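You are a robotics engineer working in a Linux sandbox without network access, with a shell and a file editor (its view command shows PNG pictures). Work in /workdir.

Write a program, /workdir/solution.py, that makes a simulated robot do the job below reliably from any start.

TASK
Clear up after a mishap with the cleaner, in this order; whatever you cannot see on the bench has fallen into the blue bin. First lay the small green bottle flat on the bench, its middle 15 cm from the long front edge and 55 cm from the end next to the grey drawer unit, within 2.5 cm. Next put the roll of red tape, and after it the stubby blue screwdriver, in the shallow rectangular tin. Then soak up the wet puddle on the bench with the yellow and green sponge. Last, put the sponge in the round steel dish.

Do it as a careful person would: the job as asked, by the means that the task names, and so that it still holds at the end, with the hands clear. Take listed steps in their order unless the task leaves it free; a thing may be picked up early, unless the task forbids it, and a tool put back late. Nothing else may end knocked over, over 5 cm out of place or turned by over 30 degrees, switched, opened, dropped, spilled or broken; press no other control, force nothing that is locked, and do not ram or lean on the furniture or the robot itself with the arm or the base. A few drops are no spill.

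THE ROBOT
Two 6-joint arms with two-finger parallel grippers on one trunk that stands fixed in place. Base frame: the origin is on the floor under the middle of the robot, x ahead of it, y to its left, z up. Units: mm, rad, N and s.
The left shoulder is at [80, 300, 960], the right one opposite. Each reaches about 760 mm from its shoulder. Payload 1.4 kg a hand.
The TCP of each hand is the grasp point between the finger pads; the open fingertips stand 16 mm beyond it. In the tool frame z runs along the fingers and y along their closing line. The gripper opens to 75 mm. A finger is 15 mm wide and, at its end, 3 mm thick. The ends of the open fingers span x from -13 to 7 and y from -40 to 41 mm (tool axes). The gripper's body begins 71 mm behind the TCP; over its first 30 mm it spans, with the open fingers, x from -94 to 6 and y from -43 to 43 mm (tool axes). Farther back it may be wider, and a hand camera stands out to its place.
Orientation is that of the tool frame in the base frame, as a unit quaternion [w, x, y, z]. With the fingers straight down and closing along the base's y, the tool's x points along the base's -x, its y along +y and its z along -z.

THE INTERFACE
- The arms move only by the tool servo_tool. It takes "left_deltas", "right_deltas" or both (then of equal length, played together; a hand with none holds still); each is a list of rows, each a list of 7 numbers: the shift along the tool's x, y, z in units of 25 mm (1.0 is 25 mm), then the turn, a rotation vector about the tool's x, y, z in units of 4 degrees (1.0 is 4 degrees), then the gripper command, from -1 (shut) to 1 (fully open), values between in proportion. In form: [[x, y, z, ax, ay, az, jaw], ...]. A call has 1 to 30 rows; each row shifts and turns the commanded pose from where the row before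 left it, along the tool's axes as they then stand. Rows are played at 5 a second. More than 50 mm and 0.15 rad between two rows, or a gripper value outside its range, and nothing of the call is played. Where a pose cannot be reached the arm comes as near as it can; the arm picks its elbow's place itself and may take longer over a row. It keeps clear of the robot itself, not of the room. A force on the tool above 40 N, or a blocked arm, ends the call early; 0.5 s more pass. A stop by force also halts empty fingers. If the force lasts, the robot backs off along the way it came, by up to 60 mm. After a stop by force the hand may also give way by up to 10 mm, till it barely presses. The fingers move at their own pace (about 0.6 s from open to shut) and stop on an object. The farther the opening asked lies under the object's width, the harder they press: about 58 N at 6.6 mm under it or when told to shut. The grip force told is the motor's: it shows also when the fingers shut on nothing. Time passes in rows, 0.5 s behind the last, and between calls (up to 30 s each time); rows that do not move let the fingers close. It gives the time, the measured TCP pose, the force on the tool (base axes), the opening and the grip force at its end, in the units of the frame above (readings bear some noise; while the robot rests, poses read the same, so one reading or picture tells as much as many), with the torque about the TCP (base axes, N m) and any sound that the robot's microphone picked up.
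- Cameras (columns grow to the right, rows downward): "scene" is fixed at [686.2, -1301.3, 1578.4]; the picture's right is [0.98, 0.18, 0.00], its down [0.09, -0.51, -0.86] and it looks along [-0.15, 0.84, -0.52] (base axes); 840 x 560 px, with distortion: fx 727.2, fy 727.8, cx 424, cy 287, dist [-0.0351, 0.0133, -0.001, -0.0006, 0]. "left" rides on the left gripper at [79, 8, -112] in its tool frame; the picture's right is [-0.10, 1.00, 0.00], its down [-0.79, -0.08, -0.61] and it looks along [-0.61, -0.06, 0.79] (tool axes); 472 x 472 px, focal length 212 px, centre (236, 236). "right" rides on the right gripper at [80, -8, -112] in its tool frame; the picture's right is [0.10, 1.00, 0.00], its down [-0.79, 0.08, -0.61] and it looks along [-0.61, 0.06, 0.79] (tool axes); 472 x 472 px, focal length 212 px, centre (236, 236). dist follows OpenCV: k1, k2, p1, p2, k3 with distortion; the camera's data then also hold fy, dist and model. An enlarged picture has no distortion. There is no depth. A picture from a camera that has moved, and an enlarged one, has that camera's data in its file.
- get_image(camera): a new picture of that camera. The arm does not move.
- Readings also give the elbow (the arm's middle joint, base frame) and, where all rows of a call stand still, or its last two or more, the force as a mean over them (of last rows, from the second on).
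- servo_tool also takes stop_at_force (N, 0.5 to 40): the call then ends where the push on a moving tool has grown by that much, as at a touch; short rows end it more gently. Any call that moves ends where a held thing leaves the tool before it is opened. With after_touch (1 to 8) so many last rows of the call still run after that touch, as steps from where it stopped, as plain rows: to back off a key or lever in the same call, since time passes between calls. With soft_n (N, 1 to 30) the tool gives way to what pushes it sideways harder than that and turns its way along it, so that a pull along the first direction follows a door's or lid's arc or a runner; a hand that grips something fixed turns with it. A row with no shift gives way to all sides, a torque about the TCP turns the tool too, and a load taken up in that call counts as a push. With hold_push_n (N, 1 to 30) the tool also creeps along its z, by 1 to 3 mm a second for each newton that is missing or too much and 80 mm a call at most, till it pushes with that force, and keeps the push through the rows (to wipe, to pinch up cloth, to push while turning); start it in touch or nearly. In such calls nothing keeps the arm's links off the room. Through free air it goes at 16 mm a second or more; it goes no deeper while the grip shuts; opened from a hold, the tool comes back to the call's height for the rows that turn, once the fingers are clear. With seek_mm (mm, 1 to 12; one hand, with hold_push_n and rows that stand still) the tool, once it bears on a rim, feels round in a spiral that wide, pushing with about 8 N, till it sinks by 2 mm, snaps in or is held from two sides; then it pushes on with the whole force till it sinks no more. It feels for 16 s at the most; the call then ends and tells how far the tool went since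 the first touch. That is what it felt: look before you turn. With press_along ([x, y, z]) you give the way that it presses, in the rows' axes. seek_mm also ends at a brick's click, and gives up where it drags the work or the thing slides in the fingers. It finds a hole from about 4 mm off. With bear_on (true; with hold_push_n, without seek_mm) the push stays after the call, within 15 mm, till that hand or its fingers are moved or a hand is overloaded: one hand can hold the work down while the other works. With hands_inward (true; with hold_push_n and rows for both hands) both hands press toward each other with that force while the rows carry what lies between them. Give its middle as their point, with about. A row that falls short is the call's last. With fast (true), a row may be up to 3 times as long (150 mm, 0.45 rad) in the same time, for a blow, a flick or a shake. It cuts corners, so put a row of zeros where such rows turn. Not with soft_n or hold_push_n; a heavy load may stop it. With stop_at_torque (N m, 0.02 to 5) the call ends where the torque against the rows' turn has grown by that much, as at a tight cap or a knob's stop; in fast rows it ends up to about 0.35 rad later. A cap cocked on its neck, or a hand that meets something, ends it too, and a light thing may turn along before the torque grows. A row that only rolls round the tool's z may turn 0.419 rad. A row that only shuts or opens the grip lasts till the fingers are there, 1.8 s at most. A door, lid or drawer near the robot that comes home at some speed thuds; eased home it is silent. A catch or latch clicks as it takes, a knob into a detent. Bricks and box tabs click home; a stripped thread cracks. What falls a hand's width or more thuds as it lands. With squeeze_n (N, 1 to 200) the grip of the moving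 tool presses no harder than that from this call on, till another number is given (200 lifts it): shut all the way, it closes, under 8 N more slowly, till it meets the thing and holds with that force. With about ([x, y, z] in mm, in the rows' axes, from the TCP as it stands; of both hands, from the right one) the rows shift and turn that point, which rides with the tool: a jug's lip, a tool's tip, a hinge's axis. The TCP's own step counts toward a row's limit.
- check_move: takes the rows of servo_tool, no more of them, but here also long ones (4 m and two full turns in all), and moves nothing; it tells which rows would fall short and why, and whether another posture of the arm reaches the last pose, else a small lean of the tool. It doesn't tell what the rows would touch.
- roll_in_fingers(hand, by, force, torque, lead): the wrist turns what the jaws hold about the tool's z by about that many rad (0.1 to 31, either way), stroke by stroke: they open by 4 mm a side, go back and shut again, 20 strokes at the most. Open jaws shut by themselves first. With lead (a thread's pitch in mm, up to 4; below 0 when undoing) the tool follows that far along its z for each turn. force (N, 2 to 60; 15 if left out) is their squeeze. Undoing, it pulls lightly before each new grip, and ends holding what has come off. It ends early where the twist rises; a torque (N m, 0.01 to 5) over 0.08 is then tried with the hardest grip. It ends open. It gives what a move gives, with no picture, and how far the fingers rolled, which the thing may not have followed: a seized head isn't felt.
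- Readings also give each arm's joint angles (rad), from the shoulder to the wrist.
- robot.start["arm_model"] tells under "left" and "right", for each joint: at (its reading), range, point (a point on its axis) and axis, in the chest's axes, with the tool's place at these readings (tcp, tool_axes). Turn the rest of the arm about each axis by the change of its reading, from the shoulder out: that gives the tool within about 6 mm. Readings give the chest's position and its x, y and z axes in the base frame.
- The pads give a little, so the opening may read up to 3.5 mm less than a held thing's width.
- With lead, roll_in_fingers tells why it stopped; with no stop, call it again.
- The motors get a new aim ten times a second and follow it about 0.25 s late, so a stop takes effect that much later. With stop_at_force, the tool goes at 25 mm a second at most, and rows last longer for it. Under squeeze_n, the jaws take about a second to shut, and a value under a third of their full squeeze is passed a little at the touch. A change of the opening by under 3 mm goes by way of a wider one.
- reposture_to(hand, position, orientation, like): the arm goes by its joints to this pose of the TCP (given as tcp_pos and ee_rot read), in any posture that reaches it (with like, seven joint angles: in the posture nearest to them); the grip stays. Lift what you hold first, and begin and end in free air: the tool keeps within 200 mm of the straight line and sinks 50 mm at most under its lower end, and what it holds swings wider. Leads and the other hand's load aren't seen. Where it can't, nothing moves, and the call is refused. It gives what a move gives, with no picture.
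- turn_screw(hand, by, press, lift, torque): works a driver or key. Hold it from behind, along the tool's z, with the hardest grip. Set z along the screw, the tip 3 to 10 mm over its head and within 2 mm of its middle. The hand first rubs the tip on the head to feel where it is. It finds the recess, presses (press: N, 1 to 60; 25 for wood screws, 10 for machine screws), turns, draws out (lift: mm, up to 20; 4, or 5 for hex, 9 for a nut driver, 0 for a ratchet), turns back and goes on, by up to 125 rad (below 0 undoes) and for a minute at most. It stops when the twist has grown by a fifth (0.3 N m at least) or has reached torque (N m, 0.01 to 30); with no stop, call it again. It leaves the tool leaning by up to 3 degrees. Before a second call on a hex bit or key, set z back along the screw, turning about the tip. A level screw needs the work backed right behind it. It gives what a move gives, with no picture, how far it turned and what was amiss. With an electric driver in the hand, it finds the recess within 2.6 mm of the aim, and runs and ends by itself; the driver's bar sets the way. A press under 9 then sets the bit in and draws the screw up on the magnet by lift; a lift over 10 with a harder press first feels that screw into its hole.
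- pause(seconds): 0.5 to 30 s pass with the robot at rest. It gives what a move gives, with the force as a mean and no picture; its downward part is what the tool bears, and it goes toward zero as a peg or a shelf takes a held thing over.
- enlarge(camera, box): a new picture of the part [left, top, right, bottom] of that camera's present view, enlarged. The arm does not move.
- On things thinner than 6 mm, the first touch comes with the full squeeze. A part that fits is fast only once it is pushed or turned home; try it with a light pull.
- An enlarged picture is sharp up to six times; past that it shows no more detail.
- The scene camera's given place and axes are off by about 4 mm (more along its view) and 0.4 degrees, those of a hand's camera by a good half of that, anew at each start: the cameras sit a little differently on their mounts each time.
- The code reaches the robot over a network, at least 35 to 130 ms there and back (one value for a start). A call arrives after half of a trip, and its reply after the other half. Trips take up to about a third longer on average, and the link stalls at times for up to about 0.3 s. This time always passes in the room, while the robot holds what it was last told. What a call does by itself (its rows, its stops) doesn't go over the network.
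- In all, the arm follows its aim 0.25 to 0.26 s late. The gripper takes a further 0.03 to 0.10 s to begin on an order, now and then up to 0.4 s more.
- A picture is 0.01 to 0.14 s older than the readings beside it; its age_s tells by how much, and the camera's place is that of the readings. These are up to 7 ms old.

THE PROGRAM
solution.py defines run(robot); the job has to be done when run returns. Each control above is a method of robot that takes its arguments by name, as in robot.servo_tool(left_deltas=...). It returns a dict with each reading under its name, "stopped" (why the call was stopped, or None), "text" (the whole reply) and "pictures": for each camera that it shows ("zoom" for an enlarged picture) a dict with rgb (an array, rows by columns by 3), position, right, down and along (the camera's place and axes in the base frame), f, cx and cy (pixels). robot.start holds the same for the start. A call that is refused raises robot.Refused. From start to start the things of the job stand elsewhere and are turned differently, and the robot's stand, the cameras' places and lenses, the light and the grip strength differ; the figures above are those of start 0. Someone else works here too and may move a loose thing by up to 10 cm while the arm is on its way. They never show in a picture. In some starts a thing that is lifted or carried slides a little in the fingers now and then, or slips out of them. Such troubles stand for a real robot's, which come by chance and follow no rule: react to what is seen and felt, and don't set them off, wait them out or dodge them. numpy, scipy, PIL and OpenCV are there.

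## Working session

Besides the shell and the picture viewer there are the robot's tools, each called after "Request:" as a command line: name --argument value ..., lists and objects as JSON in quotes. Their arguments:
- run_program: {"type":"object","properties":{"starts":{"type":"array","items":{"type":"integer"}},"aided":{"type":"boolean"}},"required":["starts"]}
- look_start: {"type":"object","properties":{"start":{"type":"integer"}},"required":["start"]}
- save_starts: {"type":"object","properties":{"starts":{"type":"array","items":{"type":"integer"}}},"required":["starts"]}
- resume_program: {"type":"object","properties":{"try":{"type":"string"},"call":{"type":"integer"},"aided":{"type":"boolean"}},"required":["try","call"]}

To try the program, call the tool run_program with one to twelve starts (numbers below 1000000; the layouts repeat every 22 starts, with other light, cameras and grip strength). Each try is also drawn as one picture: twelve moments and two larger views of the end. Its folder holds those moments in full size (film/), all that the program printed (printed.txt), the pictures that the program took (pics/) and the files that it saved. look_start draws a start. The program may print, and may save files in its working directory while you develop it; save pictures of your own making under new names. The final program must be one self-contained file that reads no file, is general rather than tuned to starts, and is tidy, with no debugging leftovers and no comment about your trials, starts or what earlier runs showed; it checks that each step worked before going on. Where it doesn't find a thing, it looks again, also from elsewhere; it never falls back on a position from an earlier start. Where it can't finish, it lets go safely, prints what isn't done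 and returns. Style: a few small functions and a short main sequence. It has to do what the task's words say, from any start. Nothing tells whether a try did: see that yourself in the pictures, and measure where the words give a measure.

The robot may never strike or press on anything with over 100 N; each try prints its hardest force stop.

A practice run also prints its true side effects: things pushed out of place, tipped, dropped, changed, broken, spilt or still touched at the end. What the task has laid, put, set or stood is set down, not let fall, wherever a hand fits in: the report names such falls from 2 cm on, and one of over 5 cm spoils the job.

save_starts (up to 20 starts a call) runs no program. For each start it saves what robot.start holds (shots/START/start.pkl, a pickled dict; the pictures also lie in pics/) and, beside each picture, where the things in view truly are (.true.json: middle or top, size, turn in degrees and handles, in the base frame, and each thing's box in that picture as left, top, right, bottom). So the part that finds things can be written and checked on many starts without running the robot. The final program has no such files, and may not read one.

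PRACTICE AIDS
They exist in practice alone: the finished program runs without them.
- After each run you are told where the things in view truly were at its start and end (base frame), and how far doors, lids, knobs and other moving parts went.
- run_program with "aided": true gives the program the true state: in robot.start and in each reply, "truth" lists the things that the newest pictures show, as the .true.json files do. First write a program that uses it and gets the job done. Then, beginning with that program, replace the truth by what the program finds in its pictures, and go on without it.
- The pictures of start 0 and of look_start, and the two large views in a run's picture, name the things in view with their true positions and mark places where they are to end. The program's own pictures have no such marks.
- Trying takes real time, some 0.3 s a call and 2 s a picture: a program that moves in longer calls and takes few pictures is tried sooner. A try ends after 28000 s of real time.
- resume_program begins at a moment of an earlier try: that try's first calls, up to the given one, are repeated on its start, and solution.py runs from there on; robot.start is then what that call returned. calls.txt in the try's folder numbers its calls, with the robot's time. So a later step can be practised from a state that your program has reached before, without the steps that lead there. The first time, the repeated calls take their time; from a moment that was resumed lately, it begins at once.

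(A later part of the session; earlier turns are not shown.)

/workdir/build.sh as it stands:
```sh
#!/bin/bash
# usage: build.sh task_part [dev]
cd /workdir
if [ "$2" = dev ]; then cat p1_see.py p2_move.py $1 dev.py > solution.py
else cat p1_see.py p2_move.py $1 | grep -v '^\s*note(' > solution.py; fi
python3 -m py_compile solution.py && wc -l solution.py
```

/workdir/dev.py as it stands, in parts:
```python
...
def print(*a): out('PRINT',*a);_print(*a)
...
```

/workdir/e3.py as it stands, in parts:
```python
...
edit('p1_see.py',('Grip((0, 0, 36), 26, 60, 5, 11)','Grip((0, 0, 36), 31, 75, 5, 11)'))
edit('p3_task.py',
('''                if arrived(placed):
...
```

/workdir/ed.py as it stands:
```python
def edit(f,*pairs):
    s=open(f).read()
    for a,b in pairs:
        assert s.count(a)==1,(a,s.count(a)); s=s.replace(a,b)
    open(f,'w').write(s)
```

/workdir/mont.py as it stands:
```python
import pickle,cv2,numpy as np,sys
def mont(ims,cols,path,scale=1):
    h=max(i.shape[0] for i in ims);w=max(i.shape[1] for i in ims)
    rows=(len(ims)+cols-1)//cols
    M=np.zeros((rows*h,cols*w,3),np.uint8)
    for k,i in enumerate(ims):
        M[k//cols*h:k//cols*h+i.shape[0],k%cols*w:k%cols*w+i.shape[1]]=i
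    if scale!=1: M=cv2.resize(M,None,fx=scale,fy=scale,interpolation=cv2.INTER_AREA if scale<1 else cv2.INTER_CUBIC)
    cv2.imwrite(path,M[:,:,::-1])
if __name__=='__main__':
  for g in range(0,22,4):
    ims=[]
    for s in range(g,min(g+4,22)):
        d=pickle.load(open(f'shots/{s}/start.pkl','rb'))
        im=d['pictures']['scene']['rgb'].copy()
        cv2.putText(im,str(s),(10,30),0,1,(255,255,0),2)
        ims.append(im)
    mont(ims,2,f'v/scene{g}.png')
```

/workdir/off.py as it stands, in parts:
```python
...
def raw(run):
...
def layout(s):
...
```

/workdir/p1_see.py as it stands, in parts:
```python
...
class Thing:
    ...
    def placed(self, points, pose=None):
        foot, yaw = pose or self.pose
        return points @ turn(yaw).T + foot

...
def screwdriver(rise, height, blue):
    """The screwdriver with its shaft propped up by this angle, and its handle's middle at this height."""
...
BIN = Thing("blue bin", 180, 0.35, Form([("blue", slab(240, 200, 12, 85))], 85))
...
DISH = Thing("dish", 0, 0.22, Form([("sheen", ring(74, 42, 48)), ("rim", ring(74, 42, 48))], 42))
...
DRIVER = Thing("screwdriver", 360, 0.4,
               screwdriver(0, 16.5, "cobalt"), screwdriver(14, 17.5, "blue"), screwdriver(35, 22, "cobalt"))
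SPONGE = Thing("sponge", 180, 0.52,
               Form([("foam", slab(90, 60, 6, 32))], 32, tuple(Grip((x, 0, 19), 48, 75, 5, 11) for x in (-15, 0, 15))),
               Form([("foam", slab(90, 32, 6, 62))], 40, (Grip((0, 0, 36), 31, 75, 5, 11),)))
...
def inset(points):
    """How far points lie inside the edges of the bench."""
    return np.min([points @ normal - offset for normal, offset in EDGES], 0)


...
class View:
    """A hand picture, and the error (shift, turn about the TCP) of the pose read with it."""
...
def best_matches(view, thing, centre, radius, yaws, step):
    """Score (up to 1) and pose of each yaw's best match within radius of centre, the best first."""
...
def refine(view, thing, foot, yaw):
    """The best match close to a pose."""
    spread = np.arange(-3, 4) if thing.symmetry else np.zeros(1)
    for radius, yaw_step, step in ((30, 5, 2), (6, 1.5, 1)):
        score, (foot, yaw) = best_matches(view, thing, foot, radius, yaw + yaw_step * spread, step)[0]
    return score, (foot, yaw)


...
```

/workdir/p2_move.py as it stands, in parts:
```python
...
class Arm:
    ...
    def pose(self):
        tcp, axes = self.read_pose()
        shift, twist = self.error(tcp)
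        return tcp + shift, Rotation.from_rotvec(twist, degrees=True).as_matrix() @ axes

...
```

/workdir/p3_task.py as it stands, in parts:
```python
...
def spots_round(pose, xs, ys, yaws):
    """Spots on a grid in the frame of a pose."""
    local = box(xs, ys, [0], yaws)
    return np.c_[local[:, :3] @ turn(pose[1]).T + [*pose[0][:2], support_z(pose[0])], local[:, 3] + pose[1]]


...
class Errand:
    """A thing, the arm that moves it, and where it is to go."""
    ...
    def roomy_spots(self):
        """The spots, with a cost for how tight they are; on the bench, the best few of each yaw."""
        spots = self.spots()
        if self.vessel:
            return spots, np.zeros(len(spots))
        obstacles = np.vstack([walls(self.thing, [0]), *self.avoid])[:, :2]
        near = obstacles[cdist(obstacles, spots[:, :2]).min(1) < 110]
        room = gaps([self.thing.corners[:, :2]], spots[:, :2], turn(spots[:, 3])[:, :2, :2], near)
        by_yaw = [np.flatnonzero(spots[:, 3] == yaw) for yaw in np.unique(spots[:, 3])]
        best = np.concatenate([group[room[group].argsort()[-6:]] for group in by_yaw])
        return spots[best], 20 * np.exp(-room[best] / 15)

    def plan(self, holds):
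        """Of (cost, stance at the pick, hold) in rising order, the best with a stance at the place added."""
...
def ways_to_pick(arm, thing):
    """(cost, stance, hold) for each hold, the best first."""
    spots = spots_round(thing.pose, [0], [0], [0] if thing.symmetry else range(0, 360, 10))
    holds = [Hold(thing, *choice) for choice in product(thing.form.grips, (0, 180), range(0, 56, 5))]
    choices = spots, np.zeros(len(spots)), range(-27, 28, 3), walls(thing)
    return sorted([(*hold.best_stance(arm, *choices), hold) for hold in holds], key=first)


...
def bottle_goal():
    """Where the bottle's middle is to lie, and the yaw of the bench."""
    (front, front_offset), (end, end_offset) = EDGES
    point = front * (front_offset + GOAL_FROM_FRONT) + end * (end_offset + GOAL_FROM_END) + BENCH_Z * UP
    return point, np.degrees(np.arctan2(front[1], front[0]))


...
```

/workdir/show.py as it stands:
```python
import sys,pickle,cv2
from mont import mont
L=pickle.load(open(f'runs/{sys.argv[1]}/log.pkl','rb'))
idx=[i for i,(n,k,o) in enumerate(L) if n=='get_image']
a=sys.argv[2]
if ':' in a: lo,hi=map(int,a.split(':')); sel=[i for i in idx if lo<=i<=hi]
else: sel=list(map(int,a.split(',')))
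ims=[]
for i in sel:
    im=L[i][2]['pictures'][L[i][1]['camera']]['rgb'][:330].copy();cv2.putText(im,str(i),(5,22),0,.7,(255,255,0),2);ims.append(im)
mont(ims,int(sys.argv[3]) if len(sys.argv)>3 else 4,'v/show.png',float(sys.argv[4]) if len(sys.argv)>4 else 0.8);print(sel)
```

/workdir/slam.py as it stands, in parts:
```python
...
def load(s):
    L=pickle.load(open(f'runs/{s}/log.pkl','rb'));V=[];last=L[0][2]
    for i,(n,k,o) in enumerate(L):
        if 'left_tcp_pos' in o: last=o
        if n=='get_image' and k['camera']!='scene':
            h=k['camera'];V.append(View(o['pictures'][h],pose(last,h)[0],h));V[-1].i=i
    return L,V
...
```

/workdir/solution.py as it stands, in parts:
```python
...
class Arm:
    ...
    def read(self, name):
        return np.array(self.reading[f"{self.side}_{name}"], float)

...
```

```bash
cd /workdir && export OMP_NUM_THREADS=1 OPENBLAS_NUM_THREADS=1; grep "screwdriver\|PRINT\|cpu" runs/023_start231/dev.txt | sed 's/  */ /g' | cut -c1-150; python3 intin.py 023_start231; python3 show.py 023_start231 70:125 5 0.8
```

```text
 27 spot screwdriver 0.41 [ 520. -240.] 252 err [ 4. -0.] 18 z795 tilt 25 FOUND form 0 rival 0.19
 27 PLAN screwdriver 27.2 (2, 0, 16.5) 180 15 [ 520. -240. 764. 252. 12.] [ 531. -433. 764. 220. -12.] loc [ 33. -13.] 180
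 64 spot screwdriver 0.26 LOW [ 519. -241.] 248 err [ 3. -1.] 14 z795 tilt 25 FOUND form 0 rival 0.25
 64 PLAN screwdriver 27.3 (2, 0, 16.5) 180 5 [ 519. -241. 764. 248. 12.] [ 522. -432. 764. 227. -12.] loc [ 33. -13.] 190
 67 confirm screwdriver 0.27 LOW [ 528. -228.] 234 err [12. 12.] 0 z795 tilt 25 seen 0.89
 67 PRINT Trying again, because the screwdriver is not where it was.
 70 spot screwdriver 0.27 LOW [ 523. -234.] 253 err [7. 6.] 19 z795 tilt 25 FOUND form 0 rival 0.26
 70 PLAN screwdriver 23.3 (2, 0, 16.5) 180 5 [ 523. -234. 764. 253. 9.] [ 522. -432. 764. 227. -12.] loc [ 33. -13.] 190
 73 confirm screwdriver 0.31 LOW [ 518. -239.] 236 err [2. 1.] 2 z795 tilt 25 seen 0.89
 73 PRINT Trying again, because the screwdriver is not where it was.
 76 spot screwdriver 0.39 LOW [ 519. -240.] 251 err [ 3. -0.] 17 z795 tilt 25 FOUND form 0 rival 0.22
 76 PLAN screwdriver 26.8 (2, 0, 16.5) 180 5 [ 519. -240. 764. 251. 12.] [ 522. -432. 764. 227. -12.] loc [ 33. -13.] 190
 79 confirm screwdriver 0.29 LOW [ 525. -232.] 234 err [9. 8.] 0 z795 tilt 25 seen 0.89
 79 PRINT Trying again, because the screwdriver is not where it was.
 82 spot screwdriver 0.28 LOW [ 520. -239.] 226 err [4. 1.] -8 z795 tilt 25 FOUND form 2 rival 0.26
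 82 PLAN screwdriver 18.7 (2, 0, 22) 180 10 [ 520. -239. 764. 226. 9.] [ 522. -432. 764. 217. -12.] loc [ 33. -13.] 180
 85 confirm screwdriver 0.34 LOW [ 515. -245.] 234 err [-1. -5.] 0 z795 tilt 25 seen 1.00
 87 confirm screwdriver 0.33 LOW [ 520. -239.] 240 err [4. 1.] 6 z795 tilt 25 seen 0.95
 94 PLACE screwdriver 11.0 (2, 0, 22) 180 10 [ 522. -431. 764. 217. -12.] loc [ 33. -13.] 180
110 spot screwdriver 0.35 LOW [ 541. -439.] 187 err [17. -7.] -15 z788 tilt 27 FOUND form 1 rival 0.31
175 cpu 80 MB 433
023_start231
101 handle (-25, 3, 828) yaw 345 rise 20 tape (25, -8, 773) 0 tin [487, -439, 776] -143 0 o 35.3 Fz -1.6
102 handle (-26, 3, 814) yaw 345 rise 20 tape (25, -8, 773) 0 tin [487, -439, 776] -143 0 o 35.3 Fz 0.2
103 handle (-25, 3, 810) yaw 345 rise 22 tape (25, -8, 773) 0 tin [487, -439, 776] -143 0 o 35.3 Fz -0.5
104 handle (-37, 15, 805) yaw 345 rise 20 tape (25, -8, 773) 0 tin [487, -439, 776] -143 0 o 35.3 Fz -0.6
105 handle (-36, 15, 783) yaw 345 rise 20 tape (25, -8, 773) 0 tin [487, -439, 776] -143 0 o 35.3 Fz 0.9
106 handle (-34, 15, 781) yaw 346 rise 15 tape (26, -7, 773) 0 tin [488, -440, 776] -144 0 o 47.4 Fz 0.9
[70, 73, 76, 79, 82, 85, 87, 94, 96, 100, 110, 113, 115, 117, 120, 122]
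```

View /workdir/v/show.png

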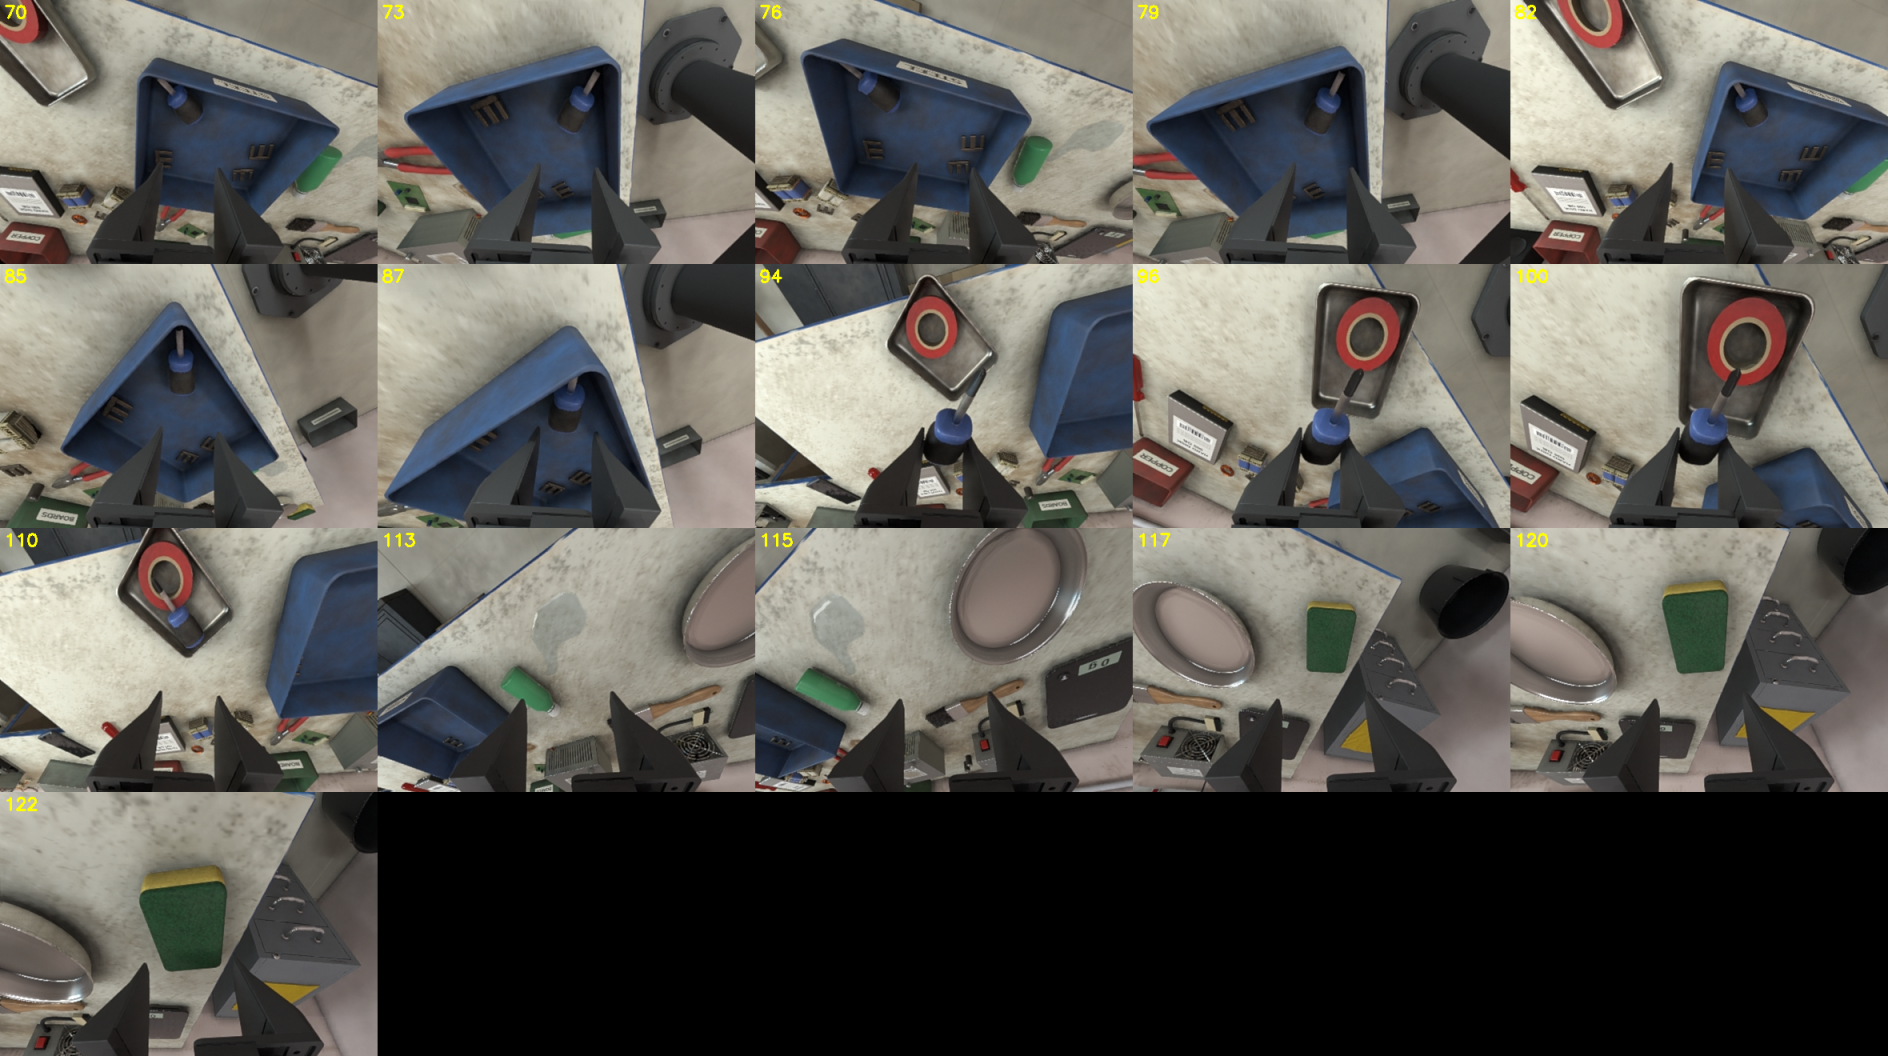

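```bash
cd /workdir && export OMP_NUM_THREADS=1 OPENBLAS_NUM_THREADS=1; cat t33.py | head -30; cat > t39.py <<'EOF'
from off import *
run='023_start231'
E,_,surv=pickle.load(open(f'runs/{run}/errs.pkl','rb'))
R=raw(run);vs=[]
layout(11)
for r in R:
    if r.side=='right' and (r.i in E or len(vs)<3):
        v=View(r.picture,r.tcp,r.bodies,None,E.get(r.i,surv[min(len(vs),2)]),vs);v.i=r.i;v.T=r.T;vs.append(v)
BIN.pose=(np.array([573.,-180,760]),-90)
for v in vs:
    if v.i in(27,64,67,70,73,76,79,82,85,87):
        s=''
        for rise in (0,15,22,28,35,42):
            DRIVER.form=screwdriver(rise,16.5+rise/7,'cobalt');DRIVER.pose=None
            leads=[p for _,p in best_matches(v,DRIVER,np.array([520,-240]),60,np.arange(0,360,10),3)[:3]]
            sc,(f,yaw)=max((refine(v,DRIVER,*l) for l in leads),key=first)
            s+=' | %d: %.2f %s %.0f'%(rise,sc,(f-v.T[DRIVER][0])[:2].round(),(yaw-v.T[DRIVER][1]+180)%360-180)
        print(v.i,s)
EOF
python3 t39.py
cat > t40.py <<'EOF'
from off import *
for s in range(22):
    left,right,B,puddle=layout(s);left.pose=None
    goal=bottle_goal()
    spots=spots_round(goal,(-60,-30,0),range(200,481,20),range(0,360,15))
    e=Errand(left,SPONGE,lambda:spots,avoid=(puddle[::10],));del left.pose
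    pick,hold,place=e.plan(ways_to_pick(left,SPONGE))
    c=SPONGE.placed(SPONGE.corners,(place[:3],place[3]))
    print(s,(place[:2]-goal[0][:2]).round(),place[3],'edge %.0f'%inset(c).min(),'dish %.0f'%(np.linalg.norm((c-DISH.pose[0])[:,:2],axis=1).min()-74),'puddle %.0f'%cdist(c[:,:2],puddle[:,:2]).min(),'dish at',(DISH.pose[0]-goal[0])[:2],OUT[-1].split()[3])
EOF
python3 t40.py
```

```text
from off import *
for run in sorted(glob.glob(sys.argv[1])):
    run=run[5:]
    if not os.path.exists(f'runs/{run}/errs.pkl'):continue
    RR=raw(run);E6=pickle.load(open(f'runs/{run}/errs.pkl','rb'))[2];T=RR[5].T
    B=T[BIN][0];EDGES[:]=[(np.array([1.,0,0]),B[0]-140),(np.array([0,-1.,0]),-(B[1]+760))]
    V=[]
    for r,e in zip(RR[:6],E6): V.append(View(r.picture,r.tcp,r.bodies,None,e,V[:3]))
    for th in THINGS: th.pose=None;th.form=th.forms[0]
    REC[:]=[types.SimpleNamespace(truth=T,log=[0])];OUT.clear();t=time.time()
    for th,y,vs in ((BIN,-300,V[:3]),(TIN,-300,V[:3]),(DISH,300,V[3:]),(SPONGE,300,[V[0],*V[3:]])): spot(th,vs,np.array([460,y,760.]),330)
    import re
    print(run,'%.0fs'%(time.time()-t),' | '.join(re.sub(r'spot |\s+\[.*?\] -?\d+ err| z\d+ tilt \w+| FOUND| form 0|blue ','',o[4:]) for o in OUT))
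27  | 0: 0.41 [ 4. -0.] 18 | 15: 0.38 [ 2. -2.] 1 | 22: 0.37 [ 2. -2.] -2 | 28: 0.37 [ 2. -1.] -4 | 35: 0.37 [5. 5.] 2 | 42: 0.38 [3. 2.] -0
64  | 0: 0.27 [ 3. -1.] 14 | 15: 0.29 [5. 7.] 16 | 22: 0.29 [4. 6.] 14 | 28: 0.30 [2. 2.] 11 | 35: 0.28 [5. 8.] 4 | 42: 0.30 [6. 5.] -2
67  | 0: 0.27 [11. 11.] 0 | 15: 0.30 [8. 4.] -4 | 22: 0.29 [6. 3.] -0 | 28: 0.28 [5. 3.] 2 | 35: 0.28 [ 3. -2.] 9 | 42: 0.29 [7. 7.] 19
70  | 0: 0.28 [6. 6.] 20 | 15: 0.29 [6. 7.] 14 | 22: 0.29 [6. 5.] 10 | 28: 0.29 [3. 2.] 10 | 35: 0.28 [9. 6.] -14 | 42: 0.31 [ 3. -1.] -18
73  | 0: 0.31 [2. 1.] 2 | 15: 0.32 [3. 3.] 6 | 22: 0.34 [4. 1.] 4 | 28: 0.34 [2. 1.] 9 | 35: 0.33 [ 3. -1.] 10 | 42: 0.27 [8. 5.] 14
76  | 0: 0.39 [ 3. -0.] 18 | 15: 0.37 [ 1. -1.] 11 | 22: 0.34 [5. 4.] 4 | 28: 0.35 [4. 5.] 1 | 35: 0.36 [5. 5.] -10 | 42: 0.37 [4. 4.] -14
79  | 0: 0.29 [9. 9.] 1 | 15: 0.31 [9. 8.] 4 | 22: 0.29 [ 2. -0.] -4 | 28: 0.28 [ 5. -0.] 6 | 35: 0.28 [-1. -4.] 4 | 42: 0.28 [7. 5.] 14
82  | 0: 0.26 [14. 15.] 6 | 15: 0.27 [15. 12.] -9 | 22: 0.27 [7. 6.] -8 | 28: 0.28 [12. 10.] 3 | 35: 0.31 [3. 2.] -8 | 42: 0.30 [-0. -1.] -8
85  | 0: 0.27 [12. 12.] -2 | 15: 0.32 [9. 7.] -2 | 22: 0.30 [5. 5.] 0 | 28: 0.31 [ 3. -0.] -0 | 35: 0.34 [-1. -4.] 1 | 42: 0.32 [7. 6.] 11
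87  | 0: 0.26 [11. 14.] -4 | 15: 0.26 [ 9. 10.] -1 | 22: 0.28 [9. 9.] 1 | 28: 0.31 [6. 6.] 4 | 35: 0.33 [3. 3.] 8 | 42: 0.36 [ 2. -2.] 11
0 [-60. 480.] 195.0 edge 31 dish 107 puddle 309 dish at [ 36. 287.] 46.8
1 [-30. 480.] 165.0 edge 31 dish 109 puddle 318 dish at [-52. 265.] 2.6
2 [-60. 480.] 165.0 edge 31 dish 113 puddle 312 dish at [-79. 260.] 2.2
3 [  0. 480.] 165.0 edge 31 dish 85 puddle 326 dish at [-42. 299.] 3.0
4 [-30. 480.] 165.0 edge 31 dish 113 puddle 318 dish at [-83. 273.] 4.1
5 [  0. 480.] 165.0 edge 31 dish 75 puddle 326 dish at [-38. 308.] 3.3
6 [  0. 200.] 180.0 edge 105 dish 55 puddle 49 dish at [ -2. 353.] 4.2
7 [-60. 480.] 210.0 edge 24 dish 64 puddle 302 dish at [ 39. 345.] 9.4
8 [-60. 480.] 195.0 edge 31 dish 52 puddle 309 dish at [  1. 336.] 3.2
9 [-30. 480.] 195.0 edge 31 dish 101 puddle 309 dish at [ 16. 284.] 5.4
10 [-60. 480.] 180.0 edge 40 dish 105 puddle 318 dish at [-41. 272.] 2.4
11 [-60. 480.] 195.0 edge 31 dish 78 puddle 309 dish at [  1. 310.] 8.7
12 [-60. 480.] 195.0 edge 31 dish 89 puddle 309 dish at [-25. 292.] 2.3
13 [  0. 480.] 165.0 edge 31 dish 103 puddle 326 dish at [-68. 286.] 1.8
14 [  0. 200.] 180.0 edge 105 dish 53 puddle 49 dish at [  6. 352.] 3.6
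15 [-60. 480.] 180.0 edge 40 dish 135 puddle 318 dish at [-37. 242.] 2.0
16 [-60. 480.] 195.0 edge 31 dish 101 puddle 309 dish at [ 14. 289.] 3.7
17 [-60. 480.] 180.0 edge 40 dish 124 puddle 318 dish at [-48. 254.] 1.1
18 [-60. 480.] 180.0 edge 40 dish 121 puddle 318 dish at [  0. 256.] 2.8
19 [-60. 480.] 195.0 edge 31 dish 78 puddle 309 dish at [ -6. 310.] 3.2
20 [-60. 220.] 165.0 edge 40 dish 61 puddle 64 dish at [ 37. 364.] 5.6
21 [-60. 480.] 195.0 edge 31 dish 57 puddle 309 dish at [  3. 331.] 1.8
```

```bash
cd /workdir && export OMP_NUM_THREADS=1 OPENBLAS_NUM_THREADS=1; python3 - <<'EOF'
from ed import edit
edit('p1_see.py',('screwdriver(35, 22, "cobalt")','screwdriver(30, 21, "cobalt")'))
edit('p3_task.py',('''        by_yaw = [''','''        room = np.minimum(room, inset(spots[:, :3]) - 50)
        by_yaw = ['''))
EOF
python3 t40.py
```

```text
0 [-30. 440.] 195.0 edge 70 dish 62 puddle 269 dish at [ 36. 287.] 47.1
1 [  0. 440.] 150.0 edge 64 dish 74 puddle 279 dish at [-52. 265.] 2.9
2 [  0. 420.] 150.0 edge 84 dish 77 puddle 260 dish at [-79. 260.] 2.3
3 [  0. 460.] 150.0 edge 44 dish 57 puddle 298 dish at [-42. 299.] 4.3
4 [  0. 420.] 150.0 edge 84 dish 70 puddle 260 dish at [-83. 273.] 4.3
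5 [  0. 460.] 150.0 edge 44 dish 47 puddle 298 dish at [-38. 308.] 4.6
6 [  0. 200.] 180.0 edge 105 dish 55 puddle 49 dish at [ -2. 353.] 4.2
7 [-30. 200.] 150.0 edge 68 dish 59 puddle 60 dish at [ 39. 345.] 9.8
8 [-60. 200.] 165.0 edge 40 dish 44 puddle 50 dish at [  1. 336.] 4.1
9 [-30. 440.] 195.0 edge 70 dish 63 puddle 269 dish at [ 16. 284.] 5.8
10 [  0. 440.] 150.0 edge 64 dish 62 puddle 279 dish at [-41. 272.] 2.7
11 [-60. 460.] 165.0 edge 40 dish 40 puddle 292 dish at [  1. 310.] 10.0
12 [  0. 440.] 165.0 edge 71 dish 48 puddle 289 dish at [-25. 292.] 3.3
13 [  0. 440.] 150.0 edge 64 dish 65 puddle 279 dish at [-68. 286.] 2.2
14 [  0. 200.] 180.0 edge 105 dish 53 puddle 49 dish at [  6. 352.] 3.6
15 [  0. 420.] 165.0 edge 91 dish 80 puddle 270 dish at [-37. 242.] 2.1
16 [-30. 440.] 195.0 edge 70 dish 58 puddle 269 dish at [ 14. 289.] 4.2
17 [  0. 420.] 165.0 edge 91 dish 73 puddle 270 dish at [-48. 254.] 1.3
18 [-30. 420.] 195.0 edge 70 dish 65 puddle 249 dish at [  0. 256.] 3.1
19 [-60. 460.] 180.0 edge 45 dish 47 puddle 299 dish at [ -6. 310.] 4.5
20 [  0. 200.] 165.0 edge 100 dish 68 puddle 56 dish at [ 37. 364.] 5.6
21 [-60. 200.] 165.0 edge 40 dish 40 puddle 50 dish at [  3. 331.] 3.1
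```

```bash
cd /workdir && ./build.sh p3_task.py dev
```

```text
1167 solution.py
```

Request:
run_program --starts '[229,230,231,232,233,110,2]' --aided true

```text
start 229: the program ran to its end; ended at 427 s after 224 calls; force stops 0; side effects: none; picture: runs/024_start229/film.png
truly, at the start (base frame, mm): cleaner bottle middle [434.0, -229.0, 786.0], turned -166.0 degrees; insulating tape middle [491.0, -168.0, 773.0], turned -90.0 degrees; cleaner tin middle [480.0, -546.0, 776.0], turned -68.0 degrees; stubby screwdriver middle [410.0, -140.0, 780.0], turned -90.0 degrees; sponge middle [596.0, 52.0, 776.0]; screw dish middle [496.0, 314.0, 781.0], turned -58.0 degrees; bottle cap middle [421.0, -179.0, 786.0], turned -166.0 degrees; steel bin middle [470.0, -180.0, 802.0], turned -90.0 degrees; core offcut middle [525.0, -261.0, 767.0], turned 8.0 degrees; core offcut middle [464.0, -90.0, 767.0], turned 109.0 degrees; core offcut middle [524.0, -96.0, 767.0], turned -71.0 degrees; choke core middle [656.0, -347.0, 778.0], turned -125.0 degrees; copper coil middle [652.0, -360.0, 778.0], turned -125.0 degrees; dust brush middle [650.0, 230.0, 768.0], turned -86.0 degrees; copper coil middle [666.0, -339.0, 778.0], turned -125.0 degrees; steel yoke middle [681.0, -365.0, 778.0], turned -125.0 degrees
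truly, at the end (base frame, mm): cleaner bottle middle [484.0, 29.0, 781.0], turned 105.0 degrees; wide bench top top [550.0, -120.0, 760.0], turned -90.0 degrees; insulating tape middle [481.0, -582.0, 773.0], turned -147.0 degrees; cleaner tin middle [480.0, -551.0, 776.0], turned -70.0 degrees; stubby screwdriver middle [492.0, -542.0, 788.0], turned -88.0 degrees; sponge middle [500.0, 314.0, 790.0]; screw dish middle [496.0, 314.0, 781.0], turned -58.0 degrees; core offcut middle [525.0, -261.0, 767.0], turned 9.0 degrees; steel bin middle [470.0, -180.0, 802.0], turned -90.0 degrees; copper coil middle [652.0, -360.0, 778.0], turned -125.0 degrees; choke core middle [656.0, -347.0, 778.0], turned -125.0 degrees; choke core middle [665.0, -442.0, 778.0], turned -70.0 degrees; copper coil middle [665.0, -429.0, 778.0], turned -70.0 degrees; copper coil middle [673.0, -452.0, 778.0], turned -70.0 degrees; copper coil middle [666.0, -339.0, 778.0], turned -125.0 degrees; steel yoke middle [681.0, -365.0, 778.0], turned -125.0 degrees
truly, parts that move: scrap scale tare button slides from 0 (shut) to 2 (open) mm: -0 at the start, -0 to -0 on the way, -0 at the end; supply rocker switch turns from -11 (shut) to 11 (open) degrees: -11 at the start, -11 to -11 on the way, -11 at the end; supply fan wheel turns from 0 (shut) to 360 (open) degrees: 0 at the start, 0 to 0 on the way, 0 at the end
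Trying again, because the screwdriver is not where it was.
Trying again, because something is under the right hand.

start 230: the program ran to its end; ended at 399 s after 214 calls; force stops 0; side effects: none; picture: runs/024_start230/film.png
truly, at the start (base frame, mm): cleaner bottle middle [484.0, -179.0, 786.0], turned -166.0 degrees; wide bench top top [600.0, -70.0, 760.0], turned -90.0 degrees; insulating tape middle [541.0, -118.0, 773.0], turned -90.0 degrees; cleaner tin middle [546.0, -459.0, 776.0], turned -48.0 degrees; stubby screwdriver middle [460.0, -90.0, 780.0], turned -90.0 degrees; sponge middle [641.0, 84.0, 776.0]; screw dish middle [489.0, 352.0, 781.0], turned 47.0 degrees; bottle cap middle [471.0, -129.0, 786.0], turned -166.0 degrees; core offcut middle [575.0, -211.0, 767.0], turned 8.0 degrees; steel bin middle [520.0, -130.0, 802.0], turned -90.0 degrees; core offcut middle [514.0, -40.0, 767.0], turned 109.0 degrees; copper coil middle [702.0, -310.0, 778.0], turned -125.0 degrees; choke core middle [706.0, -297.0, 778.0], turned -125.0 degrees; dust brush middle [700.0, 280.0, 768.0], turned -86.0 degrees; core offcut middle [574.0, -46.0, 767.0], turned -71.0 degrees; copper coil middle [716.0, -289.0, 778.0], turned -125.0 degrees
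truly, at the end (base frame, mm): cleaner bottle middle [535.0, 79.0, 782.0], turned 96.0 degrees; wide bench top top [600.0, -70.0, 760.0], turned -90.0 degrees; insulating tape middle [520.0, -448.0, 773.0], turned 27.0 degrees; cleaner tin middle [548.0, -458.0, 776.0], turned -46.0 degrees; stubby screwdriver middle [566.0, -456.0, 787.0], turned 142.0 degrees; sponge middle [492.0, 352.0, 790.0]; screw dish middle [489.0, 352.0, 781.0], turned 47.0 degrees; core offcut middle [575.0, -211.0, 767.0], turned 9.0 degrees; scrap scale tare button middle [704.0, 460.0, 779.0], slid to -0.0 (shut 0.0, open 2.0); choke core middle [715.0, -392.0, 778.0], turned -70.0 degrees; copper coil middle [715.0, -379.0, 778.0], turned -70.0 degrees; copper coil middle [702.0, -310.0, 778.0], turned -125.0 degrees; steel bin middle [520.0, -130.0, 802.0], turned -90.0 degrees; copper coil middle [723.0, -402.0, 778.0], turned -70.0 degrees; choke core middle [706.0, -297.0, 778.0], turned -125.0 degrees; copper coil middle [716.0, -289.0, 778.0], turned -125.0 degrees
truly, parts that move: supply rocker switch turns from -11 (shut) to 11 (open) degrees: -11 at the start, -11 to -11 on the way, -11 at the end; dead supply fan wheel turns from 0 (shut) to 360 (open) degrees: 0 at the start, 0 to 0 on the way, 0 at the end; supply fan wheel turns from 0 (shut) to 360 (open) degrees: 0 at the start, 0 to 0 on the way, 0 at the end; scrap scale tare button slides from 0 (shut) to 2 (open) mm: -0 at the start, -0 to -0 on the way, -0 at the end

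start 231: the program ran to its end; ended at 409 s after 233 calls; force stops 0; side effects: none; picture: runs/024_start231/film.png
truly, at the start (base frame, mm): cleaner bottle middle [534.0, -229.0, 786.0], turned -166.0 degrees; wide bench top top [650.0, -120.0, 760.0], turned -90.0 degrees; insulating tape middle [591.0, -168.0, 773.0], turned -90.0 degrees; cleaner tin middle [500.0, -438.0, 776.0], turned -141.0 degrees; stubby screwdriver middle [510.0, -140.0, 780.0], turned -90.0 degrees; sponge middle [688.0, 33.0, 776.0]; screw dish middle [581.0, 340.0, 781.0], turned -171.0 degrees; bottle cap middle [521.0, -179.0, 786.0], turned -166.0 degrees; steel bin middle [570.0, -180.0, 802.0], turned -90.0 degrees; core offcut middle [625.0, -261.0, 767.0], turned 8.0 degrees; core offcut middle [564.0, -90.0, 767.0], turned 109.0 degrees; core offcut middle [624.0, -96.0, 767.0], turned -71.0 degrees; choke core middle [756.0, -347.0, 778.0], turned -125.0 degrees; copper coil middle [752.0, -360.0, 778.0], turned -125.0 degrees; dust brush middle [750.0, 230.0, 768.0], turned -86.0 degrees; copper coil middle [766.0, -339.0, 778.0], turned -125.0 degrees
truly, at the end (base frame, mm): cleaner bottle middle [581.0, 30.0, 782.0], turned 105.0 degrees; wide bench top top [650.0, -120.0, 760.0], turned -90.0 degrees; insulating tape middle [470.0, -446.0, 773.0], turned 155.0 degrees; cleaner tin middle [497.0, -437.0, 776.0], turned -146.0 degrees; stubby screwdriver middle [505.0, -434.0, 788.0], turned -167.0 degrees; sponge middle [584.0, 341.0, 790.0]; screw dish middle [581.0, 340.0, 781.0], turned -171.0 degrees; core offcut middle [625.0, -261.0, 767.0], turned 8.0 degrees; steel bin middle [570.0, -180.0, 802.0], turned -90.0 degrees;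 copper coil middle [752.0, -360.0, 778.0], turned -125.0 degrees; scrap scale tare button middle [754.0, 410.0, 779.0], slid to -0.0 (shut 0.0, open 2.0); choke core middle [756.0, -347.0, 778.0], turned -125.0 degrees; choke core middle [765.0, -442.0, 778.0], turned -70.0 degrees; copper coil middle [765.0, -429.0, 778.0], turned -70.0 degrees; copper coil middle [773.0, -452.0, 778.0], turned -70.0 degrees; copper coil middle [766.0, -339.0, 778.0], turned -125.0 degrees
truly, parts that move: supply rocker switch turns from -11 (shut) to 11 (open) degrees: -11 at the start, -11 to -11 on the way, -11 at the end; scrap scale tare button slides from 0 (shut) to 2 (open) mm: -0 at the start, -0 to -0 on the way, -0 at the end; supply fan wheel turns from 0 (shut) to 360 (open) degrees: 0 at the start, 0 to 0 on the way, 0 at the end

start 232: the program ran to its end; ended at 460 s after 244 calls; force stops 0; side effects: none; picture: runs/024_start232/film.png
truly, at the start (base frame, mm): cleaner bottle middle [484.0, -229.0, 786.0], turned -166.0 degrees; insulating tape middle [541.0, -168.0, 773.0], turned -90.0 degrees; cleaner tin middle [528.0, -557.0, 776.0], turned -101.0 degrees; stubby screwdriver middle [460.0, -140.0, 780.0], turned -90.0 degrees; sponge middle [629.0, 56.0, 776.0]; screw dish middle [505.0, 322.0, 781.0], turned -115.0 degrees; bottle cap middle [471.0, -179.0, 786.0], turned -166.0 degrees; steel bin middle [520.0, -180.0, 802.0], turned -90.0 degrees; core offcut middle [575.0, -261.0, 767.0], turned 8.0 degrees; core offcut middle [514.0, -90.0, 767.0], turned 109.0 degrees; core offcut middle [574.0, -96.0, 767.0], turned -71.0 degrees; copper coil middle [702.0, -360.0, 778.0], turned -125.0 degrees; dust brush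 middle [700.0, 230.0, 768.0], turned -86.0 degrees; copper coil middle [716.0, -339.0, 778.0], turned -125.0 degrees; steel yoke middle [731.0, -365.0, 778.0], turned -125.0 degrees; copper coil middle [715.0, -429.0, 778.0], turned -70.0 degrees
truly, at the end (base frame, mm): cleaner bottle middle [534.0, 25.0, 782.0], turned 95.0 degrees; wide bench top top [600.0, -120.0, 760.0], turned -90.0 degrees; insulating tape middle [518.0, -526.0, 773.0], turned -113.0 degrees; cleaner tin middle [526.0, -556.0, 776.0], turned -98.0 degrees; stubby screwdriver middle [543.0, -571.0, 780.0], turned 77.0 degrees; sponge middle [510.0, 321.0, 790.0]; screw dish middle [505.0, 322.0, 781.0], turned -115.0 degrees; core offcut middle [575.0, -262.0, 767.0], turned 9.0 degrees; steel bin middle [520.0, -180.0, 802.0], turned -90.0 degrees; copper coil middle [702.0, -360.0, 778.0], turned -125.0 degrees; choke core middle [706.0, -347.0, 778.0], turned -125.0 degrees; choke core middle [715.0, -442.0, 778.0], turned -70.0 degrees; copper coil middle [715.0, -429.0, 778.0], turned -70.0 degrees; copper coil middle [723.0, -452.0, 778.0], turned -70.0 degrees; copper coil middle [716.0, -339.0, 778.0], turned -125.0 degrees; steel yoke middle [731.0, -365.0, 778.0], turned -125.0 degrees
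truly, parts that move: scrap scale tare button slides from 0 (shut) to 2 (open) mm: -0 at the start, -0 to -0 on the way, -0 at the end; supply rocker switch turns from -11 (shut) to 11 (open) degrees: -11 at the start, -11 to -11 on the way, -11 at the end; dead supply fan wheel turns from 0 (shut) to 360 (open) degrees: 0 at the start, 0 to 0 on the way, 0 at the end; supply fan wheel turns from 0 (shut) to 360 (open) degrees: 0 at the start, 0 to 0 on the way, 0 at the end
Trying again, because the right arm was stopped: stopped in row 6 (right hand): the held thing left the tool; the commanded pose is now the measured one.
Trying again, because the tape is not where it was.

start 233: the program ran to its end; ended at 394 s after 204 calls; force stops 0; side effects: none; picture: runs/024_start233/film.png
truly, at the start (base frame, mm): cleaner bottle middle [434.0, -229.0, 786.0], turned -166.0 degrees; insulating tape middle [491.0, -168.0, 773.0], turned -90.0 degrees; cleaner tin middle [423.0, -523.0, 776.0], turned 92.0 degrees; stubby screwdriver middle [410.0, -140.0, 780.0], turned -90.0 degrees; sponge middle [584.0, 48.0, 776.0]; screw dish middle [412.0, 316.0, 781.0], turned 148.0 degrees; bottle cap middle [421.0, -179.0, 786.0], turned -166.0 degrees; steel bin middle [470.0, -180.0, 802.0], turned -90.0 degrees; core offcut middle [525.0, -261.0, 767.0], turned 8.0 degrees; core offcut middle [464.0, -90.0, 767.0], turned 109.0 degrees; core offcut middle [524.0, -96.0, 767.0], turned -71.0 degrees; choke core middle [656.0, -347.0, 778.0], turned -125.0 degrees; copper coil middle [652.0, -360.0, 778.0], turned -125.0 degrees; dust brush middle [650.0, 230.0, 768.0], turned -86.0 degrees; copper coil middle [666.0, -339.0, 778.0], turned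 -125.0 degrees; steel yoke middle [681.0, -365.0, 778.0], turned -125.0 degrees
truly, at the end (base frame, mm): cleaner bottle middle [487.0, 24.0, 781.0], turned 95.0 degrees; wide bench top top [550.0, -120.0, 760.0], turned -90.0 degrees; insulating tape middle [411.0, -551.0, 773.0], turned -165.0 degrees; cleaner tin middle [425.0, -523.0, 776.0], turned 89.0 degrees; stubby screwdriver middle [431.0, -514.0, 788.0], turned -120.0 degrees; sponge middle [415.0, 316.0, 790.0]; screw dish middle [412.0, 316.0, 781.0], turned 148.0 degrees; core offcut middle [525.0, -261.0, 767.0], turned 9.0 degrees; scrap scale tare button middle [654.0, 410.0, 779.0], slid to -0.0 (shut 0.0, open 2.0); choke core middle [665.0, -442.0, 778.0], turned -70.0 degrees; copper coil middle [652.0, -360.0, 778.0], turned -125.0 degrees; copper coil middle [665.0, -429.0, 778.0], turned -70.0 degrees; steel bin middle [470.0, -180.0, 802.0], turned -90.0 degrees; choke core middle [656.0, -347.0, 778.0], turned -125.0 degrees; copper coil middle [673.0, -452.0, 778.0], turned -70.0 degrees; copper coil middle [666.0, -339.0, 778.0], turned -125.0 degrees
truly, parts that move: scrap scale tare button slides from 0 (shut) to 2 (open) mm: -0 at the start, -0 to -0 on the way, -0 at the end; supply rocker switch turns from -11 (shut) to 11 (open) degrees: -11 at the start, -11 to -11 on the way, -11 at the end; supply fan wheel turns from 0 (shut) to 360 (open) degrees: 0 at the start, 0 to 0 on the way, 0 at the end; dead supply fan wheel turns from 0 (shut) to 360 (open) degrees: 0 at the start, 0 to 0 on the way, 0 at the end
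Trying again, because something is under the right hand.

start 110: the program ran to its end; ended at 558 s after 338 calls; force stops 0; side effects: none; picture: runs/024_start110/film.png
truly, at the start (base frame, mm): cleaner bottle middle [534.0, -229.0, 786.0], turned -166.0 degrees; insulating tape middle [591.0, -168.0, 773.0], turned -90.0 degrees; cleaner tin middle [603.0, -484.0, 776.0], turned -100.0 degrees; stubby screwdriver middle [510.0, -140.0, 780.0], turned -90.0 degrees; sponge middle [658.0, 113.0, 776.0]; screw dish middle [616.0, 317.0, 781.0], turned -5.0 degrees; bottle cap middle [521.0, -179.0, 786.0], turned -166.0 degrees; steel bin middle [570.0, -180.0, 802.0], turned -90.0 degrees; core offcut middle [625.0, -261.0, 767.0], turned 8.0 degrees; core offcut middle [564.0, -90.0, 767.0], turned 109.0 degrees; core offcut middle [624.0, -96.0, 767.0], turned -71.0 degrees; choke core middle [756.0, -347.0, 778.0], turned -125.0 degrees; copper coil middle [752.0, -360.0, 778.0], turned -125.0 degrees; dust brush middle [750.0, 230.0, 768.0], turned -86.0 degrees; copper coil middle [766.0, -339.0, 778.0], turned -125.0 degrees; steel yoke middle [781.0, -365.0, 778.0], turned -125.0 degrees
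truly, at the end (base frame, mm): cleaner bottle middle [584.0, 25.0, 782.0], turned 95.0 degrees; wide bench top top [650.0, -120.0, 760.0], turned -90.0 degrees; insulating tape middle [596.0, -454.0, 773.0], turned -143.0 degrees; cleaner tin middle [604.0, -484.0, 776.0], turned -96.0 degrees; stubby screwdriver middle [621.0, -492.0, 780.0], turned 77.0 degrees; sponge middle [617.0, 321.0, 790.0]; screw dish middle [616.0, 317.0, 781.0], turned -5.0 degrees; core offcut middle [627.0, -263.0, 767.0], turned 7.0 degrees; steel bin middle [574.0, -180.0, 802.0], turned -92.0 degrees; scrap scale tare button middle [754.0, 410.0, 779.0], slid to -0.0 (shut 0.0, open 2.0); copper coil middle [752.0, -360.0, 778.0], turned -125.0 degrees; choke core middle [765.0, -442.0, 778.0], turned -70.0 degrees; choke core middle [756.0, -347.0, 778.0], turned -125.0 degrees; copper coil middle [765.0, -429.0, 778.0], turned -70.0 degrees; copper coil middle [773.0, -452.0, 778.0], turned -70.0 degrees; copper coil middle [766.0, -339.0, 778.0], turned -125.0 degrees
truly, parts that move: scrap scale tare button slides from 0 (shut) to 2 (open) mm: -0 at the start, -0 to -0 on the way, -0 at the end; supply rocker switch turns from -11 (shut) to 11 (open) degrees: -11 at the start, -11 to -11 on the way, -11 at the end; supply fan wheel turns from 0 (shut) to 360 (open) degrees: 0 at the start, 0 to 0 on the way, 0 at the end; dead supply fan wheel turns from 0 (shut) to 360 (open) degrees: 0 at the start, 0 to 0 on the way, 0 at the end
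Trying again, because the sponge had to be drawn nearer.
Trying again, because the sponge is not in the hand.
Trying again, because the screwdriver is not in the hand.
Trying again, because the right arm was stopped: stopped in row 6 (right hand): the held thing left the tool; the commanded pose is now the measured one.

start 2: the program ran to its end; ended at 376 s after 205 calls; force stops 0; side effects: none; picture: runs/024_start2/film.png
truly, at the start (base frame, mm): cleaner bottle middle [484.0, -179.0, 786.0], turned -166.0 degrees; insulating tape middle [541.0, -118.0, 773.0], turned -90.0 degrees; cleaner tin middle [528.0, -404.0, 776.0], turned -110.0 degrees; stubby screwdriver middle [460.0, -90.0, 780.0], turned -90.0 degrees; sponge middle [630.0, 97.0, 776.0]; screw dish middle [451.0, 340.0, 781.0], turned 15.0 degrees; bottle cap middle [471.0, -129.0, 786.0], turned -166.0 degrees; core offcut middle [575.0, -211.0, 767.0], turned 8.0 degrees; steel bin middle [520.0, -130.0, 802.0], turned -90.0 degrees; core offcut middle [514.0, -40.0, 767.0], turned 109.0 degrees; copper coil middle [702.0, -310.0, 778.0], turned -125.0 degrees; choke core middle [706.0, -297.0, 778.0], turned -125.0 degrees; dust brush middle [700.0, 280.0, 768.0], turned -86.0 degrees; core offcut middle [574.0, -46.0, 767.0], turned -71.0 degrees; copper coil middle [716.0, -289.0, 778.0], turned -125.0 degrees; copper coil middle [715.0, -379.0, 778.0], turned -70.0 degrees
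truly, at the end (base frame, mm): cleaner bottle middle [529.0, 90.0, 782.0], turned 99.0 degrees; wide bench top top [600.0, -70.0, 760.0], turned -90.0 degrees; insulating tape middle [527.0, -371.0, 773.0], turned -34.0 degrees; cleaner tin middle [529.0, -402.0, 776.0], turned -108.0 degrees; stubby screwdriver middle [536.0, -415.0, 788.0], turned 76.0 degrees; sponge middle [455.0, 339.0, 790.0]; screw dish middle [451.0, 340.0, 781.0], turned 15.0 degrees; core offcut middle [575.0, -211.0, 767.0], turned 8.0 degrees; choke core middle [715.0, -392.0, 778.0], turned -70.0 degrees; copper coil middle [715.0, -379.0, 778.0], turned -70.0 degrees; steel bin middle [520.0, -130.0, 802.0], turned -90.0 degrees; copper coil middle [702.0, -310.0, 778.0], turned -125.0 degrees; copper coil middle [723.0, -402.0, 778.0], turned -70.0 degrees; choke core middle [706.0, -297.0, 778.0], turned -125.0 degrees; copper coil middle [716.0, -289.0, 778.0], turned -125.0 degrees; steel yoke middle [744.0, -381.0, 778.0], turned -70.0 degrees
truly, parts that move: supply rocker switch turns from -11 (shut) to 11 (open) degrees: -11 at the start, -11 to -11 on the way, -11 at the end; supply fan wheel turns from 0 (shut) to 360 (open) degrees: 0 at the start, 0 to 0 on the way, 0 at the end; scrap scale tare button slides from 0 (shut) to 2 (open) mm: -0 at the start, -0 to -0 on the way, -0 at the end
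```

```bash
cd /workdir && export OMP_NUM_THREADS=1 OPENBLAS_NUM_THREADS=1 && cat build.sh && ./build.sh p3_task.py && wc -l solution.py && python3 -c "import ast;ast.parse(open('solution.py').read())" && grep -n "note(\|open(\|truth\|dev" solution.py | head
```

```text
#!/bin/bash
# usage: build.sh task_part [dev]
cd /workdir
if [ "$2" = dev ]; then cat p1_see.py p2_move.py $1 dev.py > solution.py
else cat p1_see.py p2_move.py $1 | grep -v '^\s*note(' > solution.py; fi
python3 -m py_compile solution.py && wc -l solution.py
1094 solution.py
1094 solution.py
```

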